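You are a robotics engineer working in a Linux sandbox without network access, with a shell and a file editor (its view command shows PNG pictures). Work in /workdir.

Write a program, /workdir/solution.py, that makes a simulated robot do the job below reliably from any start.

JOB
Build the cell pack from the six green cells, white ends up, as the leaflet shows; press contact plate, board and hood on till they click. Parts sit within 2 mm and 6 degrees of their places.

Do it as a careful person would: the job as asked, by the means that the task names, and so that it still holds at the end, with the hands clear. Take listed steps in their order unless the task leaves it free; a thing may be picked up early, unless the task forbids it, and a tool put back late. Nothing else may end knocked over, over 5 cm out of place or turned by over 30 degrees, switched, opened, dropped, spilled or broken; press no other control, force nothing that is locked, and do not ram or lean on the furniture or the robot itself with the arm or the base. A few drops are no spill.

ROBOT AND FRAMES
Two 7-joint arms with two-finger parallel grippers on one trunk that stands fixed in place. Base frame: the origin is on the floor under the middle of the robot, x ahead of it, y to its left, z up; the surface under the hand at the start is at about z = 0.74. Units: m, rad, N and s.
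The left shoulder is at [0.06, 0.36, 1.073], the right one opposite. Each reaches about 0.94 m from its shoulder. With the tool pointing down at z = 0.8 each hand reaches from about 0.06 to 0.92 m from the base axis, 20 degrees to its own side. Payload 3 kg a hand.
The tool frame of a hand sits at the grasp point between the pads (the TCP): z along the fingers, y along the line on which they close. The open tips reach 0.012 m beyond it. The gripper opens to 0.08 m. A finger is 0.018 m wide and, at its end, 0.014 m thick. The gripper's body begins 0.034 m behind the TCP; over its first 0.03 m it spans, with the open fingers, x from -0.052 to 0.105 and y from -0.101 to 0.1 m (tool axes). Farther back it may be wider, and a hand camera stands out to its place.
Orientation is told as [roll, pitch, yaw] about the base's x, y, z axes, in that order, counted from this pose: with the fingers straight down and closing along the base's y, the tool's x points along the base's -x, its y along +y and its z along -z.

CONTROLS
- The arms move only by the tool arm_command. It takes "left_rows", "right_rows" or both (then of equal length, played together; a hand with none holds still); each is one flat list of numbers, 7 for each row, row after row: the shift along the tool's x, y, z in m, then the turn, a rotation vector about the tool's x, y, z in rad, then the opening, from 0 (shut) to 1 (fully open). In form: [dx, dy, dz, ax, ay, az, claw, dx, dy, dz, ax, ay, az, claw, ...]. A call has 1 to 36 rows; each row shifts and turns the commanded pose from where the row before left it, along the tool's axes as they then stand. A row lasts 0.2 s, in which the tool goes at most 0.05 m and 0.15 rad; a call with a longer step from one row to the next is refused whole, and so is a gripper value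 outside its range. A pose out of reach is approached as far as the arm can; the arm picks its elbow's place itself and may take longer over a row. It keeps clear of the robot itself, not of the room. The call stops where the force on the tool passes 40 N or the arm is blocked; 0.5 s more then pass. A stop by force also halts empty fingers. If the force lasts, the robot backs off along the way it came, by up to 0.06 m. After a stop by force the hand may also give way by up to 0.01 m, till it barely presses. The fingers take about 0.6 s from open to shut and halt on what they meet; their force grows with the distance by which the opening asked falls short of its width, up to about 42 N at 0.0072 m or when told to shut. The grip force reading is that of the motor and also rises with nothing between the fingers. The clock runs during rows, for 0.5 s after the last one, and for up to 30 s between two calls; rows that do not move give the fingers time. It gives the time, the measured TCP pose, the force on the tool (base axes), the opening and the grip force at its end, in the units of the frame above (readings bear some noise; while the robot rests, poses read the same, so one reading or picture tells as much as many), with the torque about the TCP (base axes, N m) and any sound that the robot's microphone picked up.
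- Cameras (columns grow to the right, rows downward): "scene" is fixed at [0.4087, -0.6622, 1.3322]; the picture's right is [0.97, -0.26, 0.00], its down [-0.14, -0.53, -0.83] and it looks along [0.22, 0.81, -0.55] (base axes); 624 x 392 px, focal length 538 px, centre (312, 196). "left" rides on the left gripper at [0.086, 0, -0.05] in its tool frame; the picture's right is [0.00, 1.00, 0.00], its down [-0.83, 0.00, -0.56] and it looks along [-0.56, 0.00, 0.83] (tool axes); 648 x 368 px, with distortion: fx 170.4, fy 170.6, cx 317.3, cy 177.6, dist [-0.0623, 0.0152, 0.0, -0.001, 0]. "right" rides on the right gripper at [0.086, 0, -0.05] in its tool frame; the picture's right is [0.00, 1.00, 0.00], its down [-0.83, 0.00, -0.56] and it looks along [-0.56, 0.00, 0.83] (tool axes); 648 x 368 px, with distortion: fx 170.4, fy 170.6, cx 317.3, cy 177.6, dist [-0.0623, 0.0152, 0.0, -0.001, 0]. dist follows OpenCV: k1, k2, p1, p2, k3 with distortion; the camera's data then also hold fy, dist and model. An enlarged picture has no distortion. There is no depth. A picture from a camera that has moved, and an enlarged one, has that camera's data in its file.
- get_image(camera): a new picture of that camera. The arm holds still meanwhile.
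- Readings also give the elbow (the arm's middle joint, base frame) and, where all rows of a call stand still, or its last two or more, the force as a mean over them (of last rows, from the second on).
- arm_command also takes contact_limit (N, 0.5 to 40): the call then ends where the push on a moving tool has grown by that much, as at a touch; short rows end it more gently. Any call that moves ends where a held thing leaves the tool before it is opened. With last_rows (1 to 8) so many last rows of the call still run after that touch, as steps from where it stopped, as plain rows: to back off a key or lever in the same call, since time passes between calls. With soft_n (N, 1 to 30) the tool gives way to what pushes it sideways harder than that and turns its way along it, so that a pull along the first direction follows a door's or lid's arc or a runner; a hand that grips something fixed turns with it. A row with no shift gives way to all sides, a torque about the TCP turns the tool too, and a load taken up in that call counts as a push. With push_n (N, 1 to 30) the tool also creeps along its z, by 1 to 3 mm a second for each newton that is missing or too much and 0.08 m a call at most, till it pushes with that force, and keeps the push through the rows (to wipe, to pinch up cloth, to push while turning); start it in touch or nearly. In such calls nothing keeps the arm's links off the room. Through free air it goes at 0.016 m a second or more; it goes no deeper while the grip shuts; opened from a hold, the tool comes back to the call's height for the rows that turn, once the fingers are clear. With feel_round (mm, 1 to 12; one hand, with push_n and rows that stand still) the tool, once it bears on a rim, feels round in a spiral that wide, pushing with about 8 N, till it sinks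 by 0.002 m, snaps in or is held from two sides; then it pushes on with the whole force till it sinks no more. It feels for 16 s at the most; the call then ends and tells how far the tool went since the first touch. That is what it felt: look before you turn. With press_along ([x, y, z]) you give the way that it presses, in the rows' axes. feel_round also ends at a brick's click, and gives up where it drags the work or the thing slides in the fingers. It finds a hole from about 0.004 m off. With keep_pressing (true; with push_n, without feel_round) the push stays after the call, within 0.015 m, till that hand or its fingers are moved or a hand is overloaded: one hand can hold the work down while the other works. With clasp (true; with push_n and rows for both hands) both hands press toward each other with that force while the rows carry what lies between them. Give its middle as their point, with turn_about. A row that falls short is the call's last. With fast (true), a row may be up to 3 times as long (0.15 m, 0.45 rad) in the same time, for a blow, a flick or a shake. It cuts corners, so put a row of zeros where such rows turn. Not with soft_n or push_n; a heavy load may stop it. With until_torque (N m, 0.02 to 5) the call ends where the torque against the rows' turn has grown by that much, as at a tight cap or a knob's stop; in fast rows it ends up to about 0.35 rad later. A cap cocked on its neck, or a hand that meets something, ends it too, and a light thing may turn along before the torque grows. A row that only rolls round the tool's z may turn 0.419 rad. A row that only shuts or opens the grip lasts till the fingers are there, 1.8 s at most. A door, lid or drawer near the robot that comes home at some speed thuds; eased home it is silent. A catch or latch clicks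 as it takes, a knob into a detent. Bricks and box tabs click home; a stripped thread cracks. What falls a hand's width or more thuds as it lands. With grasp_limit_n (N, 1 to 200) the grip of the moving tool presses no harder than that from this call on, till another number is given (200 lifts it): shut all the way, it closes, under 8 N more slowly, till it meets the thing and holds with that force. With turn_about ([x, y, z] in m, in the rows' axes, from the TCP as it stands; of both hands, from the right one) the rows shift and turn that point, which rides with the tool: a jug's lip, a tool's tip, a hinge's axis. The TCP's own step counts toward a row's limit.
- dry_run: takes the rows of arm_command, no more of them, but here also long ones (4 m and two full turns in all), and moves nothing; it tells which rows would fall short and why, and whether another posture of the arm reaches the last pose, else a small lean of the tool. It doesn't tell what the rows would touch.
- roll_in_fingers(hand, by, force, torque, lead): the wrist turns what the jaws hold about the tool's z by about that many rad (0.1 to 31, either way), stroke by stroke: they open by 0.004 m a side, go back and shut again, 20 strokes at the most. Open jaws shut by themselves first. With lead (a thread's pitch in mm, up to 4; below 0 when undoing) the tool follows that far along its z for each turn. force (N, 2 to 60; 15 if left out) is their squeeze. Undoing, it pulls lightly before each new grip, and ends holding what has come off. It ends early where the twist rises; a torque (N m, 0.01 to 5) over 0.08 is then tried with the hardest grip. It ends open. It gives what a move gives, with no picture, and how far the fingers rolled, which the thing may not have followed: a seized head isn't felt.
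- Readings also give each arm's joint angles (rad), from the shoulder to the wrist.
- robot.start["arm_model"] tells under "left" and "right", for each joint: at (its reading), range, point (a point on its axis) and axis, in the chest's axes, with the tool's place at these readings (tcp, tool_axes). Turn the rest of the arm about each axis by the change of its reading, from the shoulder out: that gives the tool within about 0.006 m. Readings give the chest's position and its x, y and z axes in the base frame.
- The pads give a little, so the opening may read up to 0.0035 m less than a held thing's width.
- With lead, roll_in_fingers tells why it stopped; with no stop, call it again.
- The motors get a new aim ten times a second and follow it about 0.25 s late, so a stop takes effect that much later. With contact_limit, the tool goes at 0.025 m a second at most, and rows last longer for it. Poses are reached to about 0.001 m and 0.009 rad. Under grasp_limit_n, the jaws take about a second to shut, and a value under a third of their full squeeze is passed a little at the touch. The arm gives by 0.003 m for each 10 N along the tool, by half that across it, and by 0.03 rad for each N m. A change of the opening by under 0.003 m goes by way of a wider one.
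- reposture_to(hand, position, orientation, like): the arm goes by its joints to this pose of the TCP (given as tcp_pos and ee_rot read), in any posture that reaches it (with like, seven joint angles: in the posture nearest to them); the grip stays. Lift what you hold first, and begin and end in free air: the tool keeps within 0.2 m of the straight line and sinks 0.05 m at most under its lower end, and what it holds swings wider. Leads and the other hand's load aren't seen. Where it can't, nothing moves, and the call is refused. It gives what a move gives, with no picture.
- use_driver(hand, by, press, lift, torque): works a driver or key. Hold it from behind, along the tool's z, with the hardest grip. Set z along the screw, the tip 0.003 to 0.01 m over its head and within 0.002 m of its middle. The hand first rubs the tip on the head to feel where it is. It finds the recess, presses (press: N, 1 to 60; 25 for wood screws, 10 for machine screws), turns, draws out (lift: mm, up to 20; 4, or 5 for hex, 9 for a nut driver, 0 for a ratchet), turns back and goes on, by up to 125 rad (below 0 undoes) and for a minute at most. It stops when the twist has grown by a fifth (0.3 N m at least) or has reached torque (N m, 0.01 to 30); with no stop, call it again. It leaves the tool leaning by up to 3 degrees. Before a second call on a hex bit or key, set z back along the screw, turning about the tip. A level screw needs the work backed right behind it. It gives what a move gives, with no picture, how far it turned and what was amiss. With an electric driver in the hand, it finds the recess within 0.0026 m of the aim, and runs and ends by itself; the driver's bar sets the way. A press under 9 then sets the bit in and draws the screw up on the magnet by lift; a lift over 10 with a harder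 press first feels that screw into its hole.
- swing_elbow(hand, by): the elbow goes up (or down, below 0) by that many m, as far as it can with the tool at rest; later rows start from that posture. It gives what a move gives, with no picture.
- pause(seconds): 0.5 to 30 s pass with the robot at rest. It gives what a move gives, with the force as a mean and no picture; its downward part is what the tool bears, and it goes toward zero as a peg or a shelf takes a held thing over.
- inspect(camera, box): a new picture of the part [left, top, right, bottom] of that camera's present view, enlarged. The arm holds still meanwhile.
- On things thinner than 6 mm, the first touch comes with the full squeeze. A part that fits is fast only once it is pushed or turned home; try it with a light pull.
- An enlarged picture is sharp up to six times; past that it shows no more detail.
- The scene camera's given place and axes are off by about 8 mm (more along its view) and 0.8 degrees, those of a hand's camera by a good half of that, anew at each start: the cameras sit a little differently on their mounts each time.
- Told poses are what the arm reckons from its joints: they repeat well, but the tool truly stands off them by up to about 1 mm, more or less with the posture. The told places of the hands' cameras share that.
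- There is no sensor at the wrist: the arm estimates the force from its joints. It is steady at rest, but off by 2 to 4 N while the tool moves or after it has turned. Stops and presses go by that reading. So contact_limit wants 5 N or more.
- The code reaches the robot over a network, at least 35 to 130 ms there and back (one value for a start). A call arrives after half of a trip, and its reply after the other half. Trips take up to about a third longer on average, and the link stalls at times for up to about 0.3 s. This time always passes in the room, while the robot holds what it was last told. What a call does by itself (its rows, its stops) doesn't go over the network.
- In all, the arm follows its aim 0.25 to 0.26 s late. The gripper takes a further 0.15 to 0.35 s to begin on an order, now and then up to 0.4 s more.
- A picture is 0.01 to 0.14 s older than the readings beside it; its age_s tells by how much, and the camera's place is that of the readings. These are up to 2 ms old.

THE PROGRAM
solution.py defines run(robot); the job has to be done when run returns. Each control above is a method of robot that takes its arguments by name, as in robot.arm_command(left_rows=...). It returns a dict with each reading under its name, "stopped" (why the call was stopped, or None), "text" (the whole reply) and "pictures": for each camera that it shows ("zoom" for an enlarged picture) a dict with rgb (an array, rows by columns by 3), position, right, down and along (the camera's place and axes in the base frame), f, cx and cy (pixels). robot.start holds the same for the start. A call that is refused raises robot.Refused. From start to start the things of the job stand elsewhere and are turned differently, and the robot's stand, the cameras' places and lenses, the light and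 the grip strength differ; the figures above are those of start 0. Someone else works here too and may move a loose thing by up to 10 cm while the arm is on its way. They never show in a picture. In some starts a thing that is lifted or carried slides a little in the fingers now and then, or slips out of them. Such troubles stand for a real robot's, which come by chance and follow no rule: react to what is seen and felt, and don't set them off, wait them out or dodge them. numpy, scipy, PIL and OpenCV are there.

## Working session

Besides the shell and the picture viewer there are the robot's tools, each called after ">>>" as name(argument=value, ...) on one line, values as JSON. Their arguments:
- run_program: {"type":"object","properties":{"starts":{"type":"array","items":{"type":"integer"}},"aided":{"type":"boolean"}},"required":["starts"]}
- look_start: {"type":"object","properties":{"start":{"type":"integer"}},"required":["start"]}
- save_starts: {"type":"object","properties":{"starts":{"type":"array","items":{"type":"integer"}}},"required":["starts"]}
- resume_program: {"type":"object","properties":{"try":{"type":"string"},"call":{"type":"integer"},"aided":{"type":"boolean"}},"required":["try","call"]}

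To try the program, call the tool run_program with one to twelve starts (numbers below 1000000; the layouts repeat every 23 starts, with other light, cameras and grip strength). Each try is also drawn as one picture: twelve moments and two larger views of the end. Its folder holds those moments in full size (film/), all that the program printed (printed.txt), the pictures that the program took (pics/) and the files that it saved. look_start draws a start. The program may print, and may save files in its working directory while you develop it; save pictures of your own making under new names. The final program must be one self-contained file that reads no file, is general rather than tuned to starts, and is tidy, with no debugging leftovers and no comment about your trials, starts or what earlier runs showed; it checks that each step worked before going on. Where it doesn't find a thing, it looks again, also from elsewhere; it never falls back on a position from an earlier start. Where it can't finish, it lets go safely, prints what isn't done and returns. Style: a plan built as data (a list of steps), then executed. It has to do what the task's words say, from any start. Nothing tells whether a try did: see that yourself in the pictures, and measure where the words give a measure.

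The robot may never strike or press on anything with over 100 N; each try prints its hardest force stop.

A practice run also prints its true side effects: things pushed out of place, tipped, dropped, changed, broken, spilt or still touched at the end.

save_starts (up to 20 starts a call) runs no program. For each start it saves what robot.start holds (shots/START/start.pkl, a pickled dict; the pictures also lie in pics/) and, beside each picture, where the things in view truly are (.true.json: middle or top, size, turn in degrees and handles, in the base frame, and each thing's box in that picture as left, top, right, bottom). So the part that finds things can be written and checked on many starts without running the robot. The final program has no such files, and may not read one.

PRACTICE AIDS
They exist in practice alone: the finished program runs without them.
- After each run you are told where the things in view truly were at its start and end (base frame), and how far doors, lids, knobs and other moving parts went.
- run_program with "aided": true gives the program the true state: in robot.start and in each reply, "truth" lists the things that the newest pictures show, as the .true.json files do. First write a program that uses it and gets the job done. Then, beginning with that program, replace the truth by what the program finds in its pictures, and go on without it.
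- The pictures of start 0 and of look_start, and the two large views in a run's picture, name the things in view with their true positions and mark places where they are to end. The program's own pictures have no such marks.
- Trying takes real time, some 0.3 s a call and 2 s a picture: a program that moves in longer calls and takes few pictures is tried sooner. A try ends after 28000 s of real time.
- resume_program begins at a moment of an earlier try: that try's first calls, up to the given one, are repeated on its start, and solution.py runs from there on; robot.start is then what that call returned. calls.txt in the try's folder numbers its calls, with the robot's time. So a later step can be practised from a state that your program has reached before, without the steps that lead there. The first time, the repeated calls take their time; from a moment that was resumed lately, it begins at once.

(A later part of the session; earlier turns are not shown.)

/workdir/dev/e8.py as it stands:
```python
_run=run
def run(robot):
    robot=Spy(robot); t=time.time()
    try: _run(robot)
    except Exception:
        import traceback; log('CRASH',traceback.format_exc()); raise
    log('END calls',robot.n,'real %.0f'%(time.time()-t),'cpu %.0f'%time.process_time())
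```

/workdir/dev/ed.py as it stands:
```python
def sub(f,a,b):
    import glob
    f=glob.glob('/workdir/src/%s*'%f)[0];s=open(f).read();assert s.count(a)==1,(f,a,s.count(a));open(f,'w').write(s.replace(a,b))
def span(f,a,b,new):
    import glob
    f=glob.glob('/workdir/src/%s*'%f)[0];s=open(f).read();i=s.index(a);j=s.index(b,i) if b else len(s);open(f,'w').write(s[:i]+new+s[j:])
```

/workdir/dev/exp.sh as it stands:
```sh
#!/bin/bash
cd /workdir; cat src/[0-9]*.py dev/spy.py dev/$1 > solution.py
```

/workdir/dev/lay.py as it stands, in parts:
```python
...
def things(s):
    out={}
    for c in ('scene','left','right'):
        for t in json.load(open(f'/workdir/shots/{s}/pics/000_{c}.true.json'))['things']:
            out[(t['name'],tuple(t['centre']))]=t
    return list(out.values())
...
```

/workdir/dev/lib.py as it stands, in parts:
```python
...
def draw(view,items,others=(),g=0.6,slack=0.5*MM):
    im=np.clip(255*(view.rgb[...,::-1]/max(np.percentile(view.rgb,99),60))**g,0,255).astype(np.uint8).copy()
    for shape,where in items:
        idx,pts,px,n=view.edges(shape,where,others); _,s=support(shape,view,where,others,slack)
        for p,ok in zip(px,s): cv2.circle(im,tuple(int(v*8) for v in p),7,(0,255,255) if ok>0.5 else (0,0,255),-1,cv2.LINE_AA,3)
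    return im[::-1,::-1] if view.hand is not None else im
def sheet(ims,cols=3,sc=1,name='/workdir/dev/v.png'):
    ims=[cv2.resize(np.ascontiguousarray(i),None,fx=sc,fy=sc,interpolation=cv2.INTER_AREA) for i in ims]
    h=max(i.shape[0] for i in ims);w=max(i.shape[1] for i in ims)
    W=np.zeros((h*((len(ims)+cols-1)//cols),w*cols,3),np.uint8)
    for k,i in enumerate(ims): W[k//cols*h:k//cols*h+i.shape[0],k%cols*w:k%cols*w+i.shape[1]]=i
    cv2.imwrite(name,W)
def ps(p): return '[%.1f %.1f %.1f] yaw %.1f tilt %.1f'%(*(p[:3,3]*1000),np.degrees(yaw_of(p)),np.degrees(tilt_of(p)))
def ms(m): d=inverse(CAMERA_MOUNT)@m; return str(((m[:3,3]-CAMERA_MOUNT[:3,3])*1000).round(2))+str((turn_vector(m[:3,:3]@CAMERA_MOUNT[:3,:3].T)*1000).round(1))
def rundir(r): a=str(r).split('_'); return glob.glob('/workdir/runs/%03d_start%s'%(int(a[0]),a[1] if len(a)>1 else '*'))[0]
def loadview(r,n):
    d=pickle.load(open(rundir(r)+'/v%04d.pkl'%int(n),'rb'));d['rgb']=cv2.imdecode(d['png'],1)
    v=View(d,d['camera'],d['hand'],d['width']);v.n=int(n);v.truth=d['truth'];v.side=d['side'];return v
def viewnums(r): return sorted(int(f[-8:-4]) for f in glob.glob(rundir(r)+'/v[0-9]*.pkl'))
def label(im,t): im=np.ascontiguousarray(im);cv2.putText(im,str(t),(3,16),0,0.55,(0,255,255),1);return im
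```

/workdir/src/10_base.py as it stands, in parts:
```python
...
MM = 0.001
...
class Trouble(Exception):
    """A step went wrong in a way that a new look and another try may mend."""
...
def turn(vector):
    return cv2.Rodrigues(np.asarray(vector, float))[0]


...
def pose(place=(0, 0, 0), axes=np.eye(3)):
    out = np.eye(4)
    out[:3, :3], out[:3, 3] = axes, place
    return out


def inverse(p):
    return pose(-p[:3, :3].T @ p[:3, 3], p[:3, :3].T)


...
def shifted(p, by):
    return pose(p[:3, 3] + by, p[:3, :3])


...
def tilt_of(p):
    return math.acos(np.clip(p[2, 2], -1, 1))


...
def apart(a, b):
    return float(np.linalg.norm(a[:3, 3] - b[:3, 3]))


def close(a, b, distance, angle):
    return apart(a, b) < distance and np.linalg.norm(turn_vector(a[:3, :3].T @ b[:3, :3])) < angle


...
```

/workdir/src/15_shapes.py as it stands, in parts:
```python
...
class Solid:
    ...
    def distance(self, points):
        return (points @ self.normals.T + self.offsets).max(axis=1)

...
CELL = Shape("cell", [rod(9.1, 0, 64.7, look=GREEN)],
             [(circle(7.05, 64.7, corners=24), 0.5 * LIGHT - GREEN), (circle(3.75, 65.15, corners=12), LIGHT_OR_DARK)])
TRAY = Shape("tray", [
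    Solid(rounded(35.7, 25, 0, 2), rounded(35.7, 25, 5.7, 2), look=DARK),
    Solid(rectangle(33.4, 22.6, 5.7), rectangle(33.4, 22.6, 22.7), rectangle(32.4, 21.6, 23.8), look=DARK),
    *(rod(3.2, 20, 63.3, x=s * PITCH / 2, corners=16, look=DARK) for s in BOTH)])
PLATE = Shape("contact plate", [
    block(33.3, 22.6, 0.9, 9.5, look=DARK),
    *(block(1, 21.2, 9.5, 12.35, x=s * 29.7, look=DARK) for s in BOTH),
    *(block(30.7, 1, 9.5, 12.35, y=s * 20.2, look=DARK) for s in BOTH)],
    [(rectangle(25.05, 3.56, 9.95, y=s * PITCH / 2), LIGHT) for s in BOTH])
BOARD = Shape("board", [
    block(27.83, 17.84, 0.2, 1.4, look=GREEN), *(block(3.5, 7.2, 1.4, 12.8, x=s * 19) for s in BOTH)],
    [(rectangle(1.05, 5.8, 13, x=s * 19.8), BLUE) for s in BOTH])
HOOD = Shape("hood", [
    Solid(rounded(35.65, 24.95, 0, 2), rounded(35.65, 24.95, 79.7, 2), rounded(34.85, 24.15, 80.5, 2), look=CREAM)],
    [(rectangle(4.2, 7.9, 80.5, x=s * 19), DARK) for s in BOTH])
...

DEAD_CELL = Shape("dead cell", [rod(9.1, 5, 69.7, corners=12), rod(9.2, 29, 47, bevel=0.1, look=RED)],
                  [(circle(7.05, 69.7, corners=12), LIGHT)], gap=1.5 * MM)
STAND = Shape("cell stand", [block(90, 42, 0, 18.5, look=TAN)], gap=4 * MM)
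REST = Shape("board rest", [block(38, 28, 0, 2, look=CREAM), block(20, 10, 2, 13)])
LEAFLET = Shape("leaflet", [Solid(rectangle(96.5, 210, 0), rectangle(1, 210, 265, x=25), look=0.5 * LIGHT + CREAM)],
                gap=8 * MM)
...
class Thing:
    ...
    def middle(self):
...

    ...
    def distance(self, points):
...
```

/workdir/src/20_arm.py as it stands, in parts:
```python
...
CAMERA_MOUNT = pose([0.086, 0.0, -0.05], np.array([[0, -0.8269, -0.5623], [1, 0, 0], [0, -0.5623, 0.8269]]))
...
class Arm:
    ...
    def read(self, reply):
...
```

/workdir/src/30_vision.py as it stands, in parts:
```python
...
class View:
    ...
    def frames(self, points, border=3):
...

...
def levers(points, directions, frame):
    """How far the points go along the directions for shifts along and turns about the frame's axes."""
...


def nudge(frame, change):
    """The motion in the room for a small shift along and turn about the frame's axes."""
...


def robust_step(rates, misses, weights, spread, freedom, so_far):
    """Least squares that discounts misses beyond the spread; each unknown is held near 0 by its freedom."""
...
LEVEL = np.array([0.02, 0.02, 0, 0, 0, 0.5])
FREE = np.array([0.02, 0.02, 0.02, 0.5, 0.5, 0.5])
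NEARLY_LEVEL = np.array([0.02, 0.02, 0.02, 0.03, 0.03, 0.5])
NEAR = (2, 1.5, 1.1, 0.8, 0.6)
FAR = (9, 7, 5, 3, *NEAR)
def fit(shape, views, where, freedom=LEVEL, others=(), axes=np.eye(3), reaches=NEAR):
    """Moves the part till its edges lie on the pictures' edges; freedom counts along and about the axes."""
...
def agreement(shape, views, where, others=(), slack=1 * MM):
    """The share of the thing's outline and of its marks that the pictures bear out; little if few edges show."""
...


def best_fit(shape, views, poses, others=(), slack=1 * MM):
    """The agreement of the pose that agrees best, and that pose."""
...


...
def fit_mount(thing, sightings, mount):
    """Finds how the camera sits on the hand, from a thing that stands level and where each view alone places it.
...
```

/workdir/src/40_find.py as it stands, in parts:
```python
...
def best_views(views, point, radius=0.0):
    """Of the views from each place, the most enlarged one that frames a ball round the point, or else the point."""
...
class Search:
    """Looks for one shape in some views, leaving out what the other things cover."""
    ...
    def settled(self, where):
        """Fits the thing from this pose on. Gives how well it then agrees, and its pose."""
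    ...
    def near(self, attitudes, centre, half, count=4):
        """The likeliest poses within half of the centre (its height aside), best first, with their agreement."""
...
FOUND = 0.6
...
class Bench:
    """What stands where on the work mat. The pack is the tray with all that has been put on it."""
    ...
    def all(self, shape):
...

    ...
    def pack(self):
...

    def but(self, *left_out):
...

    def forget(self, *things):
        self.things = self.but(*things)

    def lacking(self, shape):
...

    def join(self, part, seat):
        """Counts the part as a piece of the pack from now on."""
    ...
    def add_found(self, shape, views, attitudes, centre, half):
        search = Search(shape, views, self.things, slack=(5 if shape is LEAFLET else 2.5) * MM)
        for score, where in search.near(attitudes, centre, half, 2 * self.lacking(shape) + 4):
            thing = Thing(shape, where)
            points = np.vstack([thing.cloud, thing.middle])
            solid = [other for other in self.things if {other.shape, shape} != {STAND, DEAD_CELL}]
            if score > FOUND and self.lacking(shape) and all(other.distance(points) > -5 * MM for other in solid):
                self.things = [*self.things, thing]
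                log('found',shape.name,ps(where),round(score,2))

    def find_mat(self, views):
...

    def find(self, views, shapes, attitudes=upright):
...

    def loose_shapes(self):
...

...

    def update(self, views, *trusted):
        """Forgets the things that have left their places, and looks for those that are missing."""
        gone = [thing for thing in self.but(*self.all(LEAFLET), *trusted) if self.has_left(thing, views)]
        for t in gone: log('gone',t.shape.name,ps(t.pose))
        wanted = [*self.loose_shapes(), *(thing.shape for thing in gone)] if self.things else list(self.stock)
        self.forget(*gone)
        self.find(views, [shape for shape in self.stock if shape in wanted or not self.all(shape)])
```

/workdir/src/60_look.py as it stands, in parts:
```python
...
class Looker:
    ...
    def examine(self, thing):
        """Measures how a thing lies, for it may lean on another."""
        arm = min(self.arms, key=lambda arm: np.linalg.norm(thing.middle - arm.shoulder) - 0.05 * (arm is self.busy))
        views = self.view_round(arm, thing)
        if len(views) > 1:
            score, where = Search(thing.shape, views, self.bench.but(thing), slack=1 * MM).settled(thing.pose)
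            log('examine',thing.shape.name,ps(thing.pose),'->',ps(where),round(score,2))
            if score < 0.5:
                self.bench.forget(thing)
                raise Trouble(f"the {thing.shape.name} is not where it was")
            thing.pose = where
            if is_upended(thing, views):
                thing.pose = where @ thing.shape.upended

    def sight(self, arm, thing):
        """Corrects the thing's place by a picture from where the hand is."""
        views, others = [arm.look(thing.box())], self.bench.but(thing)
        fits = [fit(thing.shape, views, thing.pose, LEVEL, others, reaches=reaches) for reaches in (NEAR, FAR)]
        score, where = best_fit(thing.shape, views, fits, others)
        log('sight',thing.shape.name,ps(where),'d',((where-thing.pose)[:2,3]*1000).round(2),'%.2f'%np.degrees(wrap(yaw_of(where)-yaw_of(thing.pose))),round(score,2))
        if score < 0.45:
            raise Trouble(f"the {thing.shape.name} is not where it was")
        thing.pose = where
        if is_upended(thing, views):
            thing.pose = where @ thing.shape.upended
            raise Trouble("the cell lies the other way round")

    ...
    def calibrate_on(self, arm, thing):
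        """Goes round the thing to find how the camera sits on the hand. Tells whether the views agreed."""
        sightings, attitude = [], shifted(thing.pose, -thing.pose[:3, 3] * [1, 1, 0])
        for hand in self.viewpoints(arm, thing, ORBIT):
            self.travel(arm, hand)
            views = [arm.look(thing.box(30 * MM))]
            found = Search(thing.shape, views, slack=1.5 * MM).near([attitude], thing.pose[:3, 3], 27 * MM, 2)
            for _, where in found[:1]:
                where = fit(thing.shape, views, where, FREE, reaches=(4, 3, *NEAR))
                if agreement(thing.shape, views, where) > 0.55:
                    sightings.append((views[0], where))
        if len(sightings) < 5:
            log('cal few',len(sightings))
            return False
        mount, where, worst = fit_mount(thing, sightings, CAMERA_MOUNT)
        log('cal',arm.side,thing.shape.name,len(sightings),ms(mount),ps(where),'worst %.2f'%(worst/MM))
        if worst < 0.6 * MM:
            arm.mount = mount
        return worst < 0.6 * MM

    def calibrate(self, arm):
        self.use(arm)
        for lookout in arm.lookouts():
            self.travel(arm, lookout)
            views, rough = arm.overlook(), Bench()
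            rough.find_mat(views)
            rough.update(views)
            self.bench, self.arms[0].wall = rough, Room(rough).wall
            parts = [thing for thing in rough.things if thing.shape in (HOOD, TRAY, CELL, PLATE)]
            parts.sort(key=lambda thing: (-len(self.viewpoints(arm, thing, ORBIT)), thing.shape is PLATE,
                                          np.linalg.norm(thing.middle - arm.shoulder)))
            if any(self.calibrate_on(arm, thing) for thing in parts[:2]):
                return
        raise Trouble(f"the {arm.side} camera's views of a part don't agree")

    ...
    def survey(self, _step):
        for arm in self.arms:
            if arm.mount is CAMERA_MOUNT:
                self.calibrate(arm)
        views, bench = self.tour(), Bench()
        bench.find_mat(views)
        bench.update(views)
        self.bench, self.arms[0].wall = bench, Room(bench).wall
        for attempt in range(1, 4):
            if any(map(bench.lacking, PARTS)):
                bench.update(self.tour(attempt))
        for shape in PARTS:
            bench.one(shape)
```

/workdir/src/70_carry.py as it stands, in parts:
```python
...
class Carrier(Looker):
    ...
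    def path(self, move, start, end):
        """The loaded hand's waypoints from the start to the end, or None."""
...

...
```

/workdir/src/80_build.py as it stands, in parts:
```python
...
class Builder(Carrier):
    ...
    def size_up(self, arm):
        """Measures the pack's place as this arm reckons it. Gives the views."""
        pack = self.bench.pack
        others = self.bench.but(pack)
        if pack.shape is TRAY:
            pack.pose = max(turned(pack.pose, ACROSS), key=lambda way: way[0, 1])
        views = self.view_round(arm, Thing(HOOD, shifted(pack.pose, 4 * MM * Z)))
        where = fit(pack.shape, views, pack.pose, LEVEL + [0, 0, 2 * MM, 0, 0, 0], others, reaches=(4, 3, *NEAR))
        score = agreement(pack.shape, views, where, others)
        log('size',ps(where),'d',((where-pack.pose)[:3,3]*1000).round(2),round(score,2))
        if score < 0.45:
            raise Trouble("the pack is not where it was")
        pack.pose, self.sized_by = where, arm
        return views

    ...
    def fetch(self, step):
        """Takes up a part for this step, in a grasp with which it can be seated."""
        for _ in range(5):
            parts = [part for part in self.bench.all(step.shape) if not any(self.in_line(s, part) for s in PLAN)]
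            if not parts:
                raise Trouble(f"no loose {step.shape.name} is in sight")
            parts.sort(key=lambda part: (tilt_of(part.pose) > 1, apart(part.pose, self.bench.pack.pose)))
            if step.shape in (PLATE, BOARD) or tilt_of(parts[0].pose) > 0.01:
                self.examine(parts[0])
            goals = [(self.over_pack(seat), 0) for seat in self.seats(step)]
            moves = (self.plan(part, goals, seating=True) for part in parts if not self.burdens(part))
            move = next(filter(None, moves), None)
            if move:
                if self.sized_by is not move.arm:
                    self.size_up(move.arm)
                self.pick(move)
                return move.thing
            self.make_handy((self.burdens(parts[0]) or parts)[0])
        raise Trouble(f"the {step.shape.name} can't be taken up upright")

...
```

```bash
cd /workdir && grep -v '^found' runs/017_start13/log.txt | cut -c1-100 | grep -v ' n[0-9]' | tr '\n' ';' | sed 's/ look//g'; echo; grep '^cal' runs/017*/log.txt runs/016*/log.txt | cut -c9-
```

```text
STEP find the parts 0;  #3 f=460;  #4 f=227;  #6 f=607;  #8 f=548;  #10 f=574;  #12 f=843;  #14 f=571;  #16 f=519;cal left cell 6 [0.6  3.83 5.21][-5.1 -5.5  2.8] [509.9 227.5 740.0] yaw 6.3 tilt 0.0 worst 0.12;  #19 f=460;  #20 f=227;  #22 f=444;  #24 f=414;  #26 f=394;  #28 f=604;  #30 f=410;  #32 f=354;cal right tray 6 [-8.67  3.49  3.08][-5.4 -3.4 10.9] [676.6 -170.1 740.0] yaw 95.2 tilt 0.0 worst 0.;  #34 f=460;  #35 f=227;  #37 f=460;  #38 f=227;  #41 f=460;  #42 f=227;  #44 f=460;  #45 f=227;
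_start1/log.txt:cal left cell 6 [0.26 1.66 0.43][-5.4 -7.9 -1.6] [658.2 185.3 740.0] yaw 7.1 tilt 0.0 worst 0.16
_start1/log.txt:cal right contact plate 6 [1.02 0.92 2.04][-10.4  20.1  -2.5] [548.8 -21.3 740.0] yaw 56.7 tilt 0.0 worst 0.39
_start11/log.txt:cal left tray 6 [-5.34  1.4  -0.41][-10.3  -6.4  -1.3] [484.9 147.7 740.0] yaw 41.6 tilt 0.0 worst 0.38
_start11/log.txt:cal right hood 6 [ 2.04  0.01 -2.71][ 7.3 -1.9  0.4] [642.4 -230.5 740.0] yaw 12.6 tilt 0.0 worst 0.19
_start12/log.txt:cal left cell 6 [-0.31  2.04 -0.58][-1.   1.9  5.3] [568.9 248.1 740.0] yaw -2.1 tilt 0.0 worst 0.16
_start12/log.txt:cal right hood 6 [ 0.25 -0.38  4.49][ 4.8  5.8 -3.7] [630.1 -194.3 740.0] yaw 13.6 tilt 0.0 worst 0.34
_start13/log.txt:cal left cell 6 [0.6  3.83 5.21][-5.1 -5.5  2.8] [509.9 227.5 740.0] yaw 6.3 tilt 0.0 worst 0.12
_start13/log.txt:cal right tray 6 [-8.67  3.49  3.08][-5.4 -3.4 10.9] [676.6 -170.1 740.0] yaw 95.2 tilt 0.0 worst 0.54
_start14/log.txt:cal left cell 6 [ 6.59 -3.71 -2.34][-7.6 -3.6 15. ] [534.1 328.5 740.0] yaw -4.4 tilt 0.0 worst 0.16
_start14/log.txt:cal few 1
_start14/log.txt:cal right tray 5 [ 5.46  4.72 -1.82][ 1.7 -7.8  3.2] [574.8 99.8 740.0] yaw 17.6 tilt 0.0 worst 0.15
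_start21/log.txt:cal left cell 6 [ 3.15 -1.49  0.01][ 1.6 -6.7 -6.9] [485.0 57.8 740.0] yaw 3.8 tilt 0.0 worst 0.13
_start21/log.txt:cal right cell 6 [ 1.51  2.31 -1.9 ][-0.4 10.2  6.1] [485.4 58.2 740.0] yaw -4.0 tilt 0.0 worst 0.21
_start5/log.txt:cal left cell 6 [-0.19 -0.6   1.36][-5.4 -3.3 -4.4] [495.5 199.9 740.0] yaw -3.9 tilt 0.0 worst 0.15
_start5/log.txt:cal right contact plate 6 [-3.83 -0.42  7.45][ -6.5   5.1 -11.3] [589.2 -157.8 740.0] yaw 17.9 tilt 0.0 worst 0.15
_start8/log.txt:cal left cell 6 [ 1.39 -1.58 -9.19][ 2.4 -0.7  1.6] [620.4 235.9 740.0] yaw 4.6 tilt 0.0 worst 0.21
_start8/log.txt:cal right hood 6 [-1.8   0.1   1.57][ 8.7 -0.2 -4.4] [728.6 -248.1 740.0] yaw 162.6 tilt 0.0 worst 0.19
_start19/log.txt:cal left cell 6 [-4.7   0.43 10.08][-5.3 -0.2 -0.6] [626.7 249.9 740.0] yaw -3.4 tilt 0.0 worst 0.18
_start19/log.txt:cal right cell 5 [ 7.49 -1.44 -5.02][ 1.5 -1.6  7.9] [645.9 92.2 740.0] yaw -1.6 tilt 0.0 worst 0.16
_start2/log.txt:cal left tray 6 [-2.21  4.45 -2.97][-10.1  -2.5   4.7] [543.5 216.7 740.0] yaw 23.0 tilt 0.0 worst 0.26
_start2/log.txt:cal right contact plate 6 [-1.    0.8   4.43][3.5 1.6 1.7] [691.0 -179.7 740.0] yaw 76.6 tilt 0.0 worst 0.07
_start3/log.txt:cal left cell 6 [-7.77 -4.4   2.08][-2.4 -0.5  0.7] [593.1 104.3 740.0] yaw -5.5 tilt 0.0 worst 0.24
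_start3/log.txt:cal right hood 6 [ 3.    3.6  -4.84][-1.5 -0.9 -0.9] [551.9 -85.4 740.0] yaw 159.2 tilt 0.0 worst 0.16
_start7/log.txt:cal left cell 6 [ 1.18 -1.39 -1.86][ 1.  -3.3 -4.8] [658.0 135.8 740.0] yaw -4.0 tilt 0.0 worst 0.13
_start7/log.txt:cal right hood 5 [4.47 2.69 0.3 ][ 7.  -3.4 -4.8] [761.5 -195.3 740.0] yaw 156.3 tilt 0.0 worst 0.15
```

```bash
cd /workdir && grep '^cal' runs/01[0-3]_start13/log.txt | cut -c9-; cat > dev/c1.py <<'EOF'
exec(open('/workdir/dev/lib.py').read())
r=sys.argv[1]; shape=eval(sys.argv[2]); x,y,yaw=map(float,sys.argv[3:6]); ims=[]; S=[]
thing=Thing(shape,pose([x*MM,y*MM,.74],turn(np.radians(yaw)*Z))); attitude=shifted(thing.pose,-thing.pose[:3,3]*[1,1,0])
for n in sys.argv[6:]:
    views=[loadview(r,n)]
    found=Search(shape,views,slack=1.5*MM).near([attitude],thing.pose[:3,3],27*MM,2)
    where=fit(shape,views,found[0][1],FREE,reaches=(4,3,*NEAR)); S.append((views[0],where))
    print(n,ps(where),round(agreement(shape,views,where),2)); ims.append(label(draw(views[0],[(shape,where)]),n))
m,w,worst=fit_mount(thing,S,CAMERA_MOUNT); print(ms(m),ps(w),worst/MM); sheet(ims,3,0.7)
EOF
python3 dev/c1.py 17_13 TRAY 676.6 -170.1 95.2 22 24 26 28 30 32; python3 -c "
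import sys; sys.path.insert(0,'dev'); from lay import things
print([(t['name'],t['centre'],t['yaw']) for t in things(13) if t['name'] in('cell tray','green cell')])"
```

```text
22 [681.2 -178.9 742.8] yaw 95.8 tilt 0.7 0.84
24 [671.2 -177.6 741.8] yaw 95.8 tilt 0.7 1.0
26 [671.5 -177.4 743.1] yaw 96.3 tilt 6.4 0.95
28 [667.1 -173.2 742.7] yaw 95.8 tilt 0.4 1.0
30 [667.6 -173.3 740.4] yaw 95.6 tilt 0.5 0.99
32 [668.2 -163.9 742.6] yaw 95.9 tilt 0.8 1.0
[-8.67  3.49  3.08][-5.4 -3.3 10.9] [676.6 -170.1 740.0] yaw 95.2 tilt 0.0 0.5515160187536533
[('cell tray', [0.676, -0.169, 0.772], -85.0), ('green cell', [0.641, 0.059, 0.773], 84.0), ('green cell', [0.696, 0.195, 0.773], -15.0), ('green cell', [0.738, 0.175, 0.773], 16.0), ('green cell', [0.616, 0.411, 0.773], -2.0), ('green cell', [0.762, 0.538, 0.773], -69.0), ('green cell', [0.51, 0.227, 0.773], -102.0)]
```

View /workdir/dev/v.png

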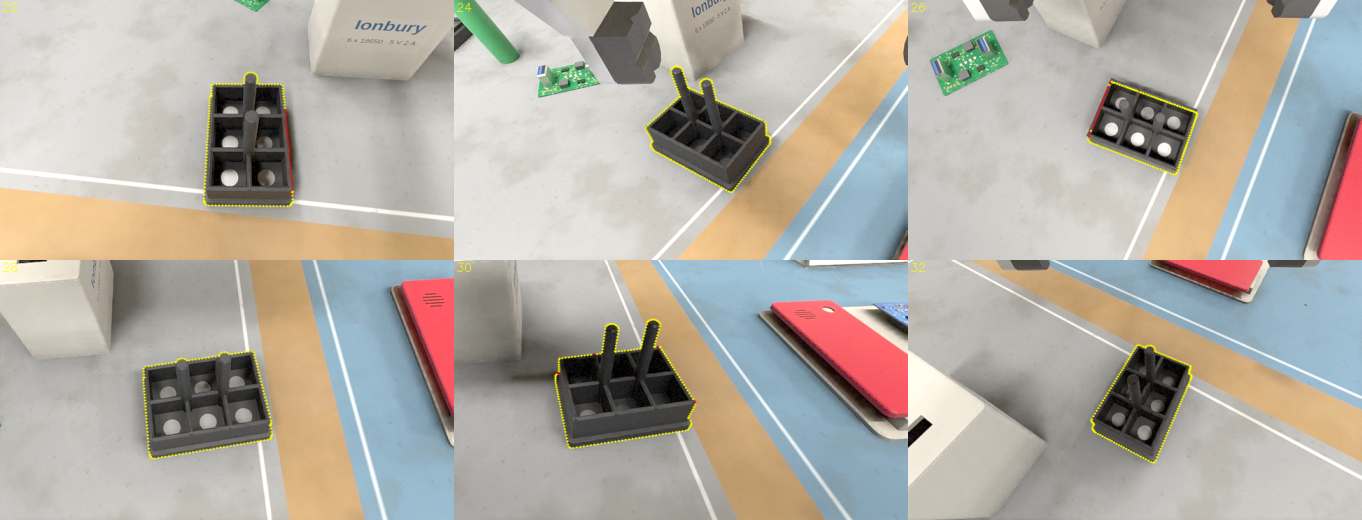

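```bash
cd /workdir && cat > /tmp/t.py <<'EOF'
exec(open('/workdir/dev/lib.py').read())
sys.path.insert(0,'/workdir/dev'); from lay import things
SH={'cell tray':TRAY,'green cell':CELL,'contact plate':PLATE,'usb board':BOARD,'case hood':HOOD}
T=[Thing(SH[t['name']],pose([*t['centre'][:2],.74],turn(np.radians(t['yaw'])*Z))) for t in things(13) if t['name'] in SH]
ims=[]
for n in viewnums('17_13')[-8:]:
    v=loadview('17_13',n); out=[]
    for t in T:
        if v.frames(t.middle,30):
            w=fit(t.shape,[v],t.pose,LEVEL,[o for o in T if o is not t],reaches=(8,6,4,3,2)); out.append('%s(%.0f,%.0f|%.1f)'%(t.shape.name[:2],*((w-t.pose)[:2,3]*1000),agreement(t.shape,[v],w,slack=2.5*MM)))
    print(n,v.side,' '.join(out)); ims.append(label(draw(v,[(t.shape,t.pose) for t in T][:0]),n))
sheet(ims[:4],2,1)
EOF
python3 /tmp/t.py
```

```text
34 right tr(-0,-2|1.0) ce(1,-1|1.0) ce(2,-2|1.0) ce(1,-2|0.9) co(1,-1|1.0) bo(0,-2|1.0) ho(0,-2|1.0)
35 right tr(-1,-3|1.0) ce(0,-1|0.9) ce(1,-2|0.9) ce(1,-2|0.8) ce(1,-3|0.9) ce(2,-4|0.9) ce(1,-1|0.9) co(1,-2|1.0) bo(-0,-2|0.9) ho(-0,-2|0.9)
37 right tr(2,-3|1.0) ce(2,-2|0.9) ce(4,-3|1.0) ce(4,-2|1.0) co(3,-2|1.0) bo(2,-2|1.0) ho(2,-2|0.9)
38 right tr(1,-3|1.0) ce(3,-1|0.8) ce(4,-2|1.0) ce(4,-2|1.0) ce(4,-2|0.8) ce(5,-2|0.8) ce(3,-2|0.9) co(2,-3|1.0) bo(2,-3|0.8) ho(2,-3|0.8)
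41 left ce(-2,1|0.9) ce(-1,-0|0.9) ce(-2,0|0.9) ce(-1,-0|0.9) ce(-1,0|1.0) co(-2,1|1.0) bo(-2,1|1.0) ho(-3,1|0.9)
42 left tr(-3,1|1.0) ce(-1,0|0.8) ce(-0,-0|0.7) ce(-1,-0|0.7) ce(-1,1|0.8) ce(-1,1|0.7) ce(-1,1|0.8) co(-2,1|1.0) bo(-3,1|0.8) ho(-4,2|0.9)
44 left ce(-2,1|0.9) ce(-1,0|0.9) ce(-3,1|0.8) ce(-1,0|0.9) ce(-2,-0|0.9) co(-1,1|1.0)
45 left tr(-3,1|0.9) ce(-2,-0|0.7) ce(-1,-1|0.6) ce(-2,-1|0.5) ce(-1,-0|0.8) ce(-2,-0|0.8) ce(-1,-1|0.8) co(-2,1|1.0) bo(-3,1|0.7) ho(-4,2|0.9)
```

View /workdir/dev/v.png

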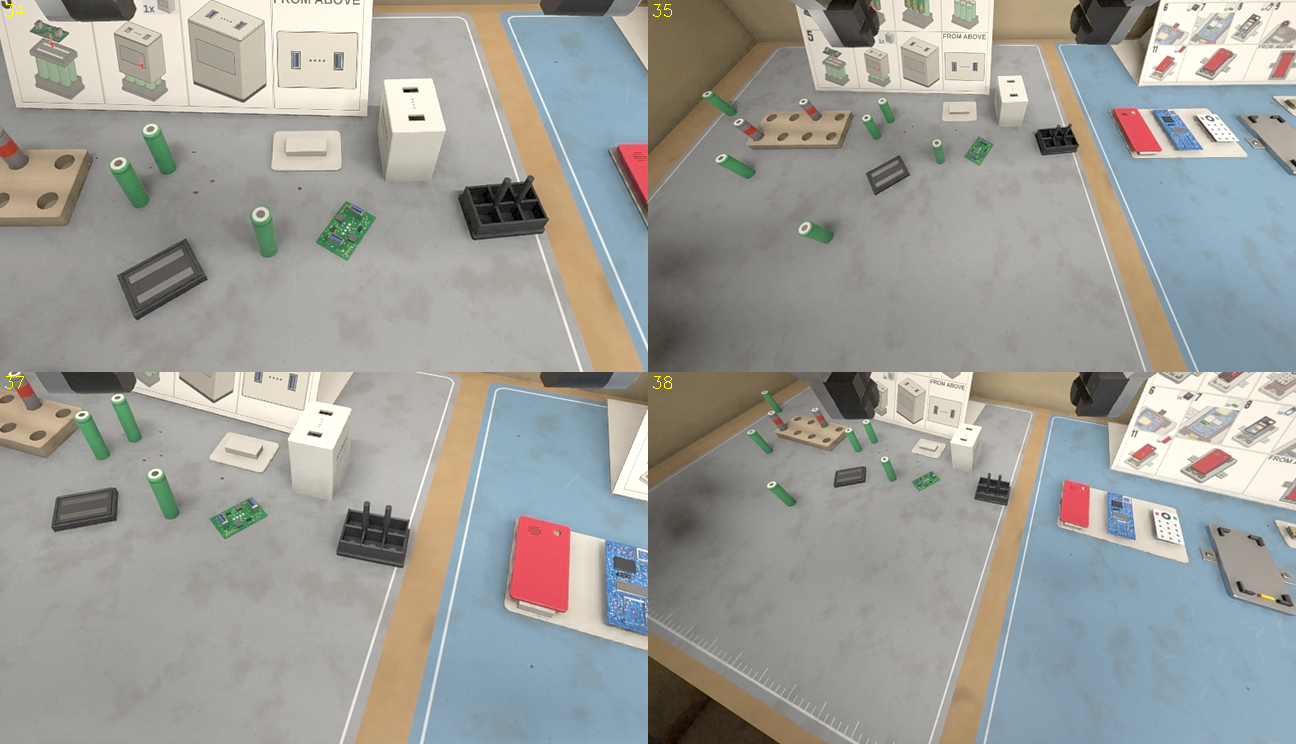

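```bash
cd /workdir && cat > /tmp/p7.py <<'EOF'
exec(open('/workdir/dev/ed.py').read())
sub('40','''    def update(self, views, *trusted):
        """Forgets the things that have left their places, and looks for those that are missing."""
''','''    def align(self, view):
        """Turns the view a little, so that the known things show where they are: a hand's told pose is a bit off."""
        marks, so_far = self.but(*self.all(LEAFLET)), np.zeros(6)
        for reach in (9 * MM, 6 * MM, 4 * MM) if marks else ():
            found = [view.misses(thing.shape, thing.pose, self.but(thing), reach) for thing in marks]
            _, points, directions, misses, weights = map(np.concatenate, zip(*found))
            step = robust_step(levers(points, directions, view.camera), misses, weights, 0.5 * reach, SWAY, so_far)
            so_far += step
            view.camera = inverse(nudge(view.camera, step)) @ view.camera

    def take_stock(self, views):
        """Finds the mat and the things: first in the views from one place, then in all."""
        self.find_mat(views)
        self.find([view for view in views if close(view.camera, views[0].camera, 0.01, 0.1)], self.stock)
        for thing in self.but(*self.all(LEAFLET)):
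            thing.pose = fit(thing.shape, best_views(views, thing.middle) or views, thing.pose, reaches=(10, 8, 7))

    def update(self, views, *trusted):
        """Forgets the things that have left their places, and looks for those that are missing."""
        for view in views:
            self.align(view)
''')
sub('40','''        wanted = [*self.loose_shapes(), *(thing.shape for thing in gone)] if self.things else list(self.stock)
''','''        wanted = [*self.loose_shapes(), *(thing.shape for thing in gone)]
''')
sub('40','"""Finds the mat and the things: first in the views from one place, then in all."""','"""Finds the mat, and the things that show from the first place; the other places then have their say."""')
sub('40','''            if score > FOUND and self.lacking(shape) and all(other.distance(points) > -5 * MM for other in solid):
''','''            apart_from_all = all(other.distance(points) > (-3 if other.shape is shape else -5) * MM for other in solid)
            if score > FOUND and self.lacking(shape) and apart_from_all:
''')
sub('30','NEAR = (2,','SWAY = np.array([0, 0, 0, 0.005, 0.005, 0.003])\nNEAR = (2,')
sub('60','''            rough.find_mat(views)
            rough.update(views)
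''','''            rough.take_stock(views)
''')
sub('60','''        bench.find_mat(views)
        bench.update(views)
''','''        bench.take_stock(views)
        bench.update(views)
        bench.find(views, [DEAD_CELL])
''')
sub('60','''        if worst < 0.6 * MM:
            arm.mount = mount
        return worst < 0.6 * MM''','''        if worst < 0.8 * MM:
            arm.mount = mount
        return arm.mount is mount''')
sub('80','''            if step.shape in (PLATE, BOARD) or tilt_of(parts[0].pose) > 0.01:
                self.examine(parts[0])
''','''            for board in self.bench.all(BOARD):
                if step.shape is PLATE and apart(board.pose, parts[0].pose) < 0.085:
                    self.examine(board)
            if step.shape in (PLATE, BOARD) or tilt_of(parts[0].pose) > 0.01:
                self.examine(parts[0])
''')
EOF
python3 /tmp/p7.py; cat > dev/f3.py <<'EOF'
exec(open('/workdir/dev/lib.py').read())
sys.path.insert(0,'/workdir/dev'); from lay import things
def log(*a): pass
SH={'cell tray':TRAY,'green cell':CELL,'contact plate':PLATE,'usb board':BOARD,'case hood':HOOD,'dead cell':DEAD_CELL,'cell stand':STAND,'board rest':REST}
for r in sys.argv[1:]:
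    L=open(rundir(r)+'/log.txt').read().split('cal right')[-1]; ns=re.findall(r'#(\d+) look',L)[:8]
    views=[loadview(r,n) for n in ns]; t=time.process_time(); b=Bench(); b.take_stock(views); b.update(views); b.find(views,[DEAD_CELL])
    T=things(int(r.split('_')[1])%23); out=[]
    for th in b.but(*b.all(LEAFLET)):
        e=min([np.linalg.norm(th.middle[:2]-x['centre'][:2]) for x in T if SH.get(x['name']) is th.shape] or [np.nan])
        out.append('%s %.0f/%.0f'%(th.shape.name[:2],e*1000,100*agreement(th.shape,best_views(views,th.middle,th.shape.radius/2),th.pose,b.but(th),2.5*MM))+('^%.0f'%np.degrees(tilt_of(th.pose)) if tilt_of(th.pose)>.001 else ''))
    print(r,len(b.things),'cpu %.0f'%(time.process_time()-t),' '.join(out),flush=True)
EOF
export OMP_NUM_THREADS=1; python3 dev/f3.py 17_13 17_1 17_5 17_8 17_11 16_2 & python3 dev/f3.py 17_12 17_14 17_21 16_3 16_7 16_19; wait
```

```text
17_13 15 cpu 6 ce 2/90 ce 3/89 ce 2/86 ce 1/89 ce 2/85 ce 4/70 de 1/82 de 2/79 ce 1/92 ho 2/89 tr 2/89 bo 1/88 co 0/98 bo nan/97
17_12 15 cpu 6 ce 1/96 ce 1/96 ce 1/95 ce 1/91 ce 2/84 ce 2/90 de 1/91 de 1/86 ce 1/98 ho 1/89 tr 2/99 bo 0/96 co 1/98 bo 3/97
17_1 15 cpu 6 ce 1/94 ce 1/95 ce 2/82 ce 2/88 ce 3/81 ce 2/85 de 1/86 de 1/82 ce 1/94 ho 3/79 tr 1/99 bo 2/92 co 2/97 bo 2/82
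17_14 15 cpu 9 ce 1/96 ce 1/93 ce 1/91 ce 1/91 ce 1/86 ce 1/89 de 1/90 de 1/91 ce 1/99 ho 66/98 tr 1/100 co 1/99 bo 3/96 bo 0/78^15
17_5 15 cpu 6 ce 0/96 ce 1/93 ce 0/89 ce 1/92 ce 1/91 ce 1/91 de 1/90 de 0/89 ce 1/96 ho 1/88 tr 1/100 bo 1/97 co 1/96 bo 3/94
17_21 15 cpu 6 ce 0/97 ce 1/94 ce 0/92 ce 1/91 ce 1/90 ce 1/88 de 1/88 de 1/91 ce 1/99 ho 1/93 tr 0/100 bo 1/94 co 1/97 bo 2/97
17_8 15 cpu 6 ce 1/93 ce 1/93 ce 1/94 ce 2/90 ce 1/89 ce 0/86 de 1/83 de 1/89 ce 1/99 ho 2/81 tr 1/99 bo 2/82 co 2/91 bo 1/96
16_3 15 cpu 6 ce 2/93 ce 1/94 ce 2/93 ce 1/94 ce 2/93 ce 2/85 de 2/84 de 1/90 ce nan/94 ho 2/88 tr 1/99 bo 5/47 co 1/88 bo 2/97
17_11 15 cpu 9 ce 0/95 ce 0/94 ce 1/92 ce 2/90 ce 2/92 ce 1/82 de 2/91 de 1/90 ce 2/99 ho 1/88 tr 1/100 co 2/98 bo 1/96 bo 1/74^14
16_7 15 cpu 7 ce 1/89 ce 1/96 ce 2/96 ce 2/87 ce 2/85 ce 3/80 de 1/88 de 2/85 ce 1/97 ho 2/86 tr 1/100 bo 10/54 co 1/83 bo nan/97
16_2 16 cpu 6 ce 1/98 ce 0/98 ce 1/92 ce 1/96 ce 1/92 ce 1/88 de 1/90 de 1/90 de 360/34 ce 2/99 ho 1/92 tr 1/97 bo 1/99 co 1/94 bo 3/94
16_19 15 cpu 6 ce 0/95 ce 0/95 ce 1/88 ce 1/87 ce 1/87 ce 2/81 de 1/88 de 0/91 ce nan/98 ho 1/90 tr 0/98 bo 2/86 co 1/95 bo 2/97
```

```bash
cd /workdir && cat > /tmp/p8.py <<'EOF'
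exec(open('/workdir/dev/ed.py').read())
sub('40','''reaches=(10, 8, 7))
''','''reaches=(10, 8, 7))
        for view in views:
            self.align(view)
        for thing in self.but(*self.all(LEAFLET)):
            screens = [other for other in self.but(thing) if other.shape.height > 20 * MM]
            score, thing.pose = Search(thing.shape, views, screens).settled(thing.pose)
            if score < 0.5:
                self.forget(thing)
''')
sub('60','''        if score < 0.45:
            raise Trouble(f"the {thing.shape.name} is not where it was")
''','''        if score < 0.45:
            if thing.shape is not self.bench.pack_shape:
                self.bench.forget(thing)
            raise Trouble(f"the {thing.shape.name} is not where it was")
''')
sub('60','''Search(thing.shape, views, self.bench.but(thing), slack=1 * MM)''','''Search(thing.shape, views, self.bench.screens(thing), slack=1 * MM)''')
sub('40','''            screens = [other for other in self.but(thing) if other.shape.height > 20 * MM]
            score, thing.pose = Search(thing.shape, views, screens).settled(thing.pose)
''','''            score, thing.pose = Search(thing.shape, views, self.screens(thing)).settled(thing.pose)
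''')
sub('40','''    def forget(self''','''    def screens(self, thing):
        """The things that may hide some of this one; it may well lie on top of a flat one that seems to."""
        return [other for other in self.but(thing) if other.middle[2] > self.level + 8 * MM]

    def forget(self''')
sub('80','''        where = fit(pack.shape, views, pack.pose, LEVEL + [0, 0, 2 * MM, 0, 0, 0], others, reaches=(4, 3, *NEAR))
        score = agreement(pack.shape, views, where, others)
''','''        freedom = LEVEL + [0, 0, 2 * MM, 0, 0, 0]
        fits = [fit(pack.shape, views, pack.pose, freedom, others, reaches=reaches) for reaches in ((3, *NEAR), FAR)]
        score, where = best_fit(pack.shape, views, fits, others)
''')
EOF
python3 /tmp/p8.py; export OMP_NUM_THREADS=1; python3 dev/f3.py 17_1 17_8 17_11 16_2 & python3 dev/f3.py 17_14 16_3 16_7; wait; sed -i "s/'cpu %.0f'%time.process_time())/'cpu %.0f'%time.process_time(),'MB',__import__('resource').getrusage(0).ru_maxrss\/\/1024)/" dev/e8.py; dev/exp.sh e8.py
```

```text
17_14 3 cpu 24 de 2/2 de 2/2
17_1 4 cpu 24 de 3/5 de 2/6 ce 603/65
16_3 3 cpu 22 de 3/2 de 3/6
17_8 3 cpu 23 de 2/12 de 2/3
16_7 3 cpu 23 de 1/3 de 2/2
17_11 3 cpu 22 de 2/12 de 2/5
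16_2 3 cpu 22 de 1/8 de 1/5
```

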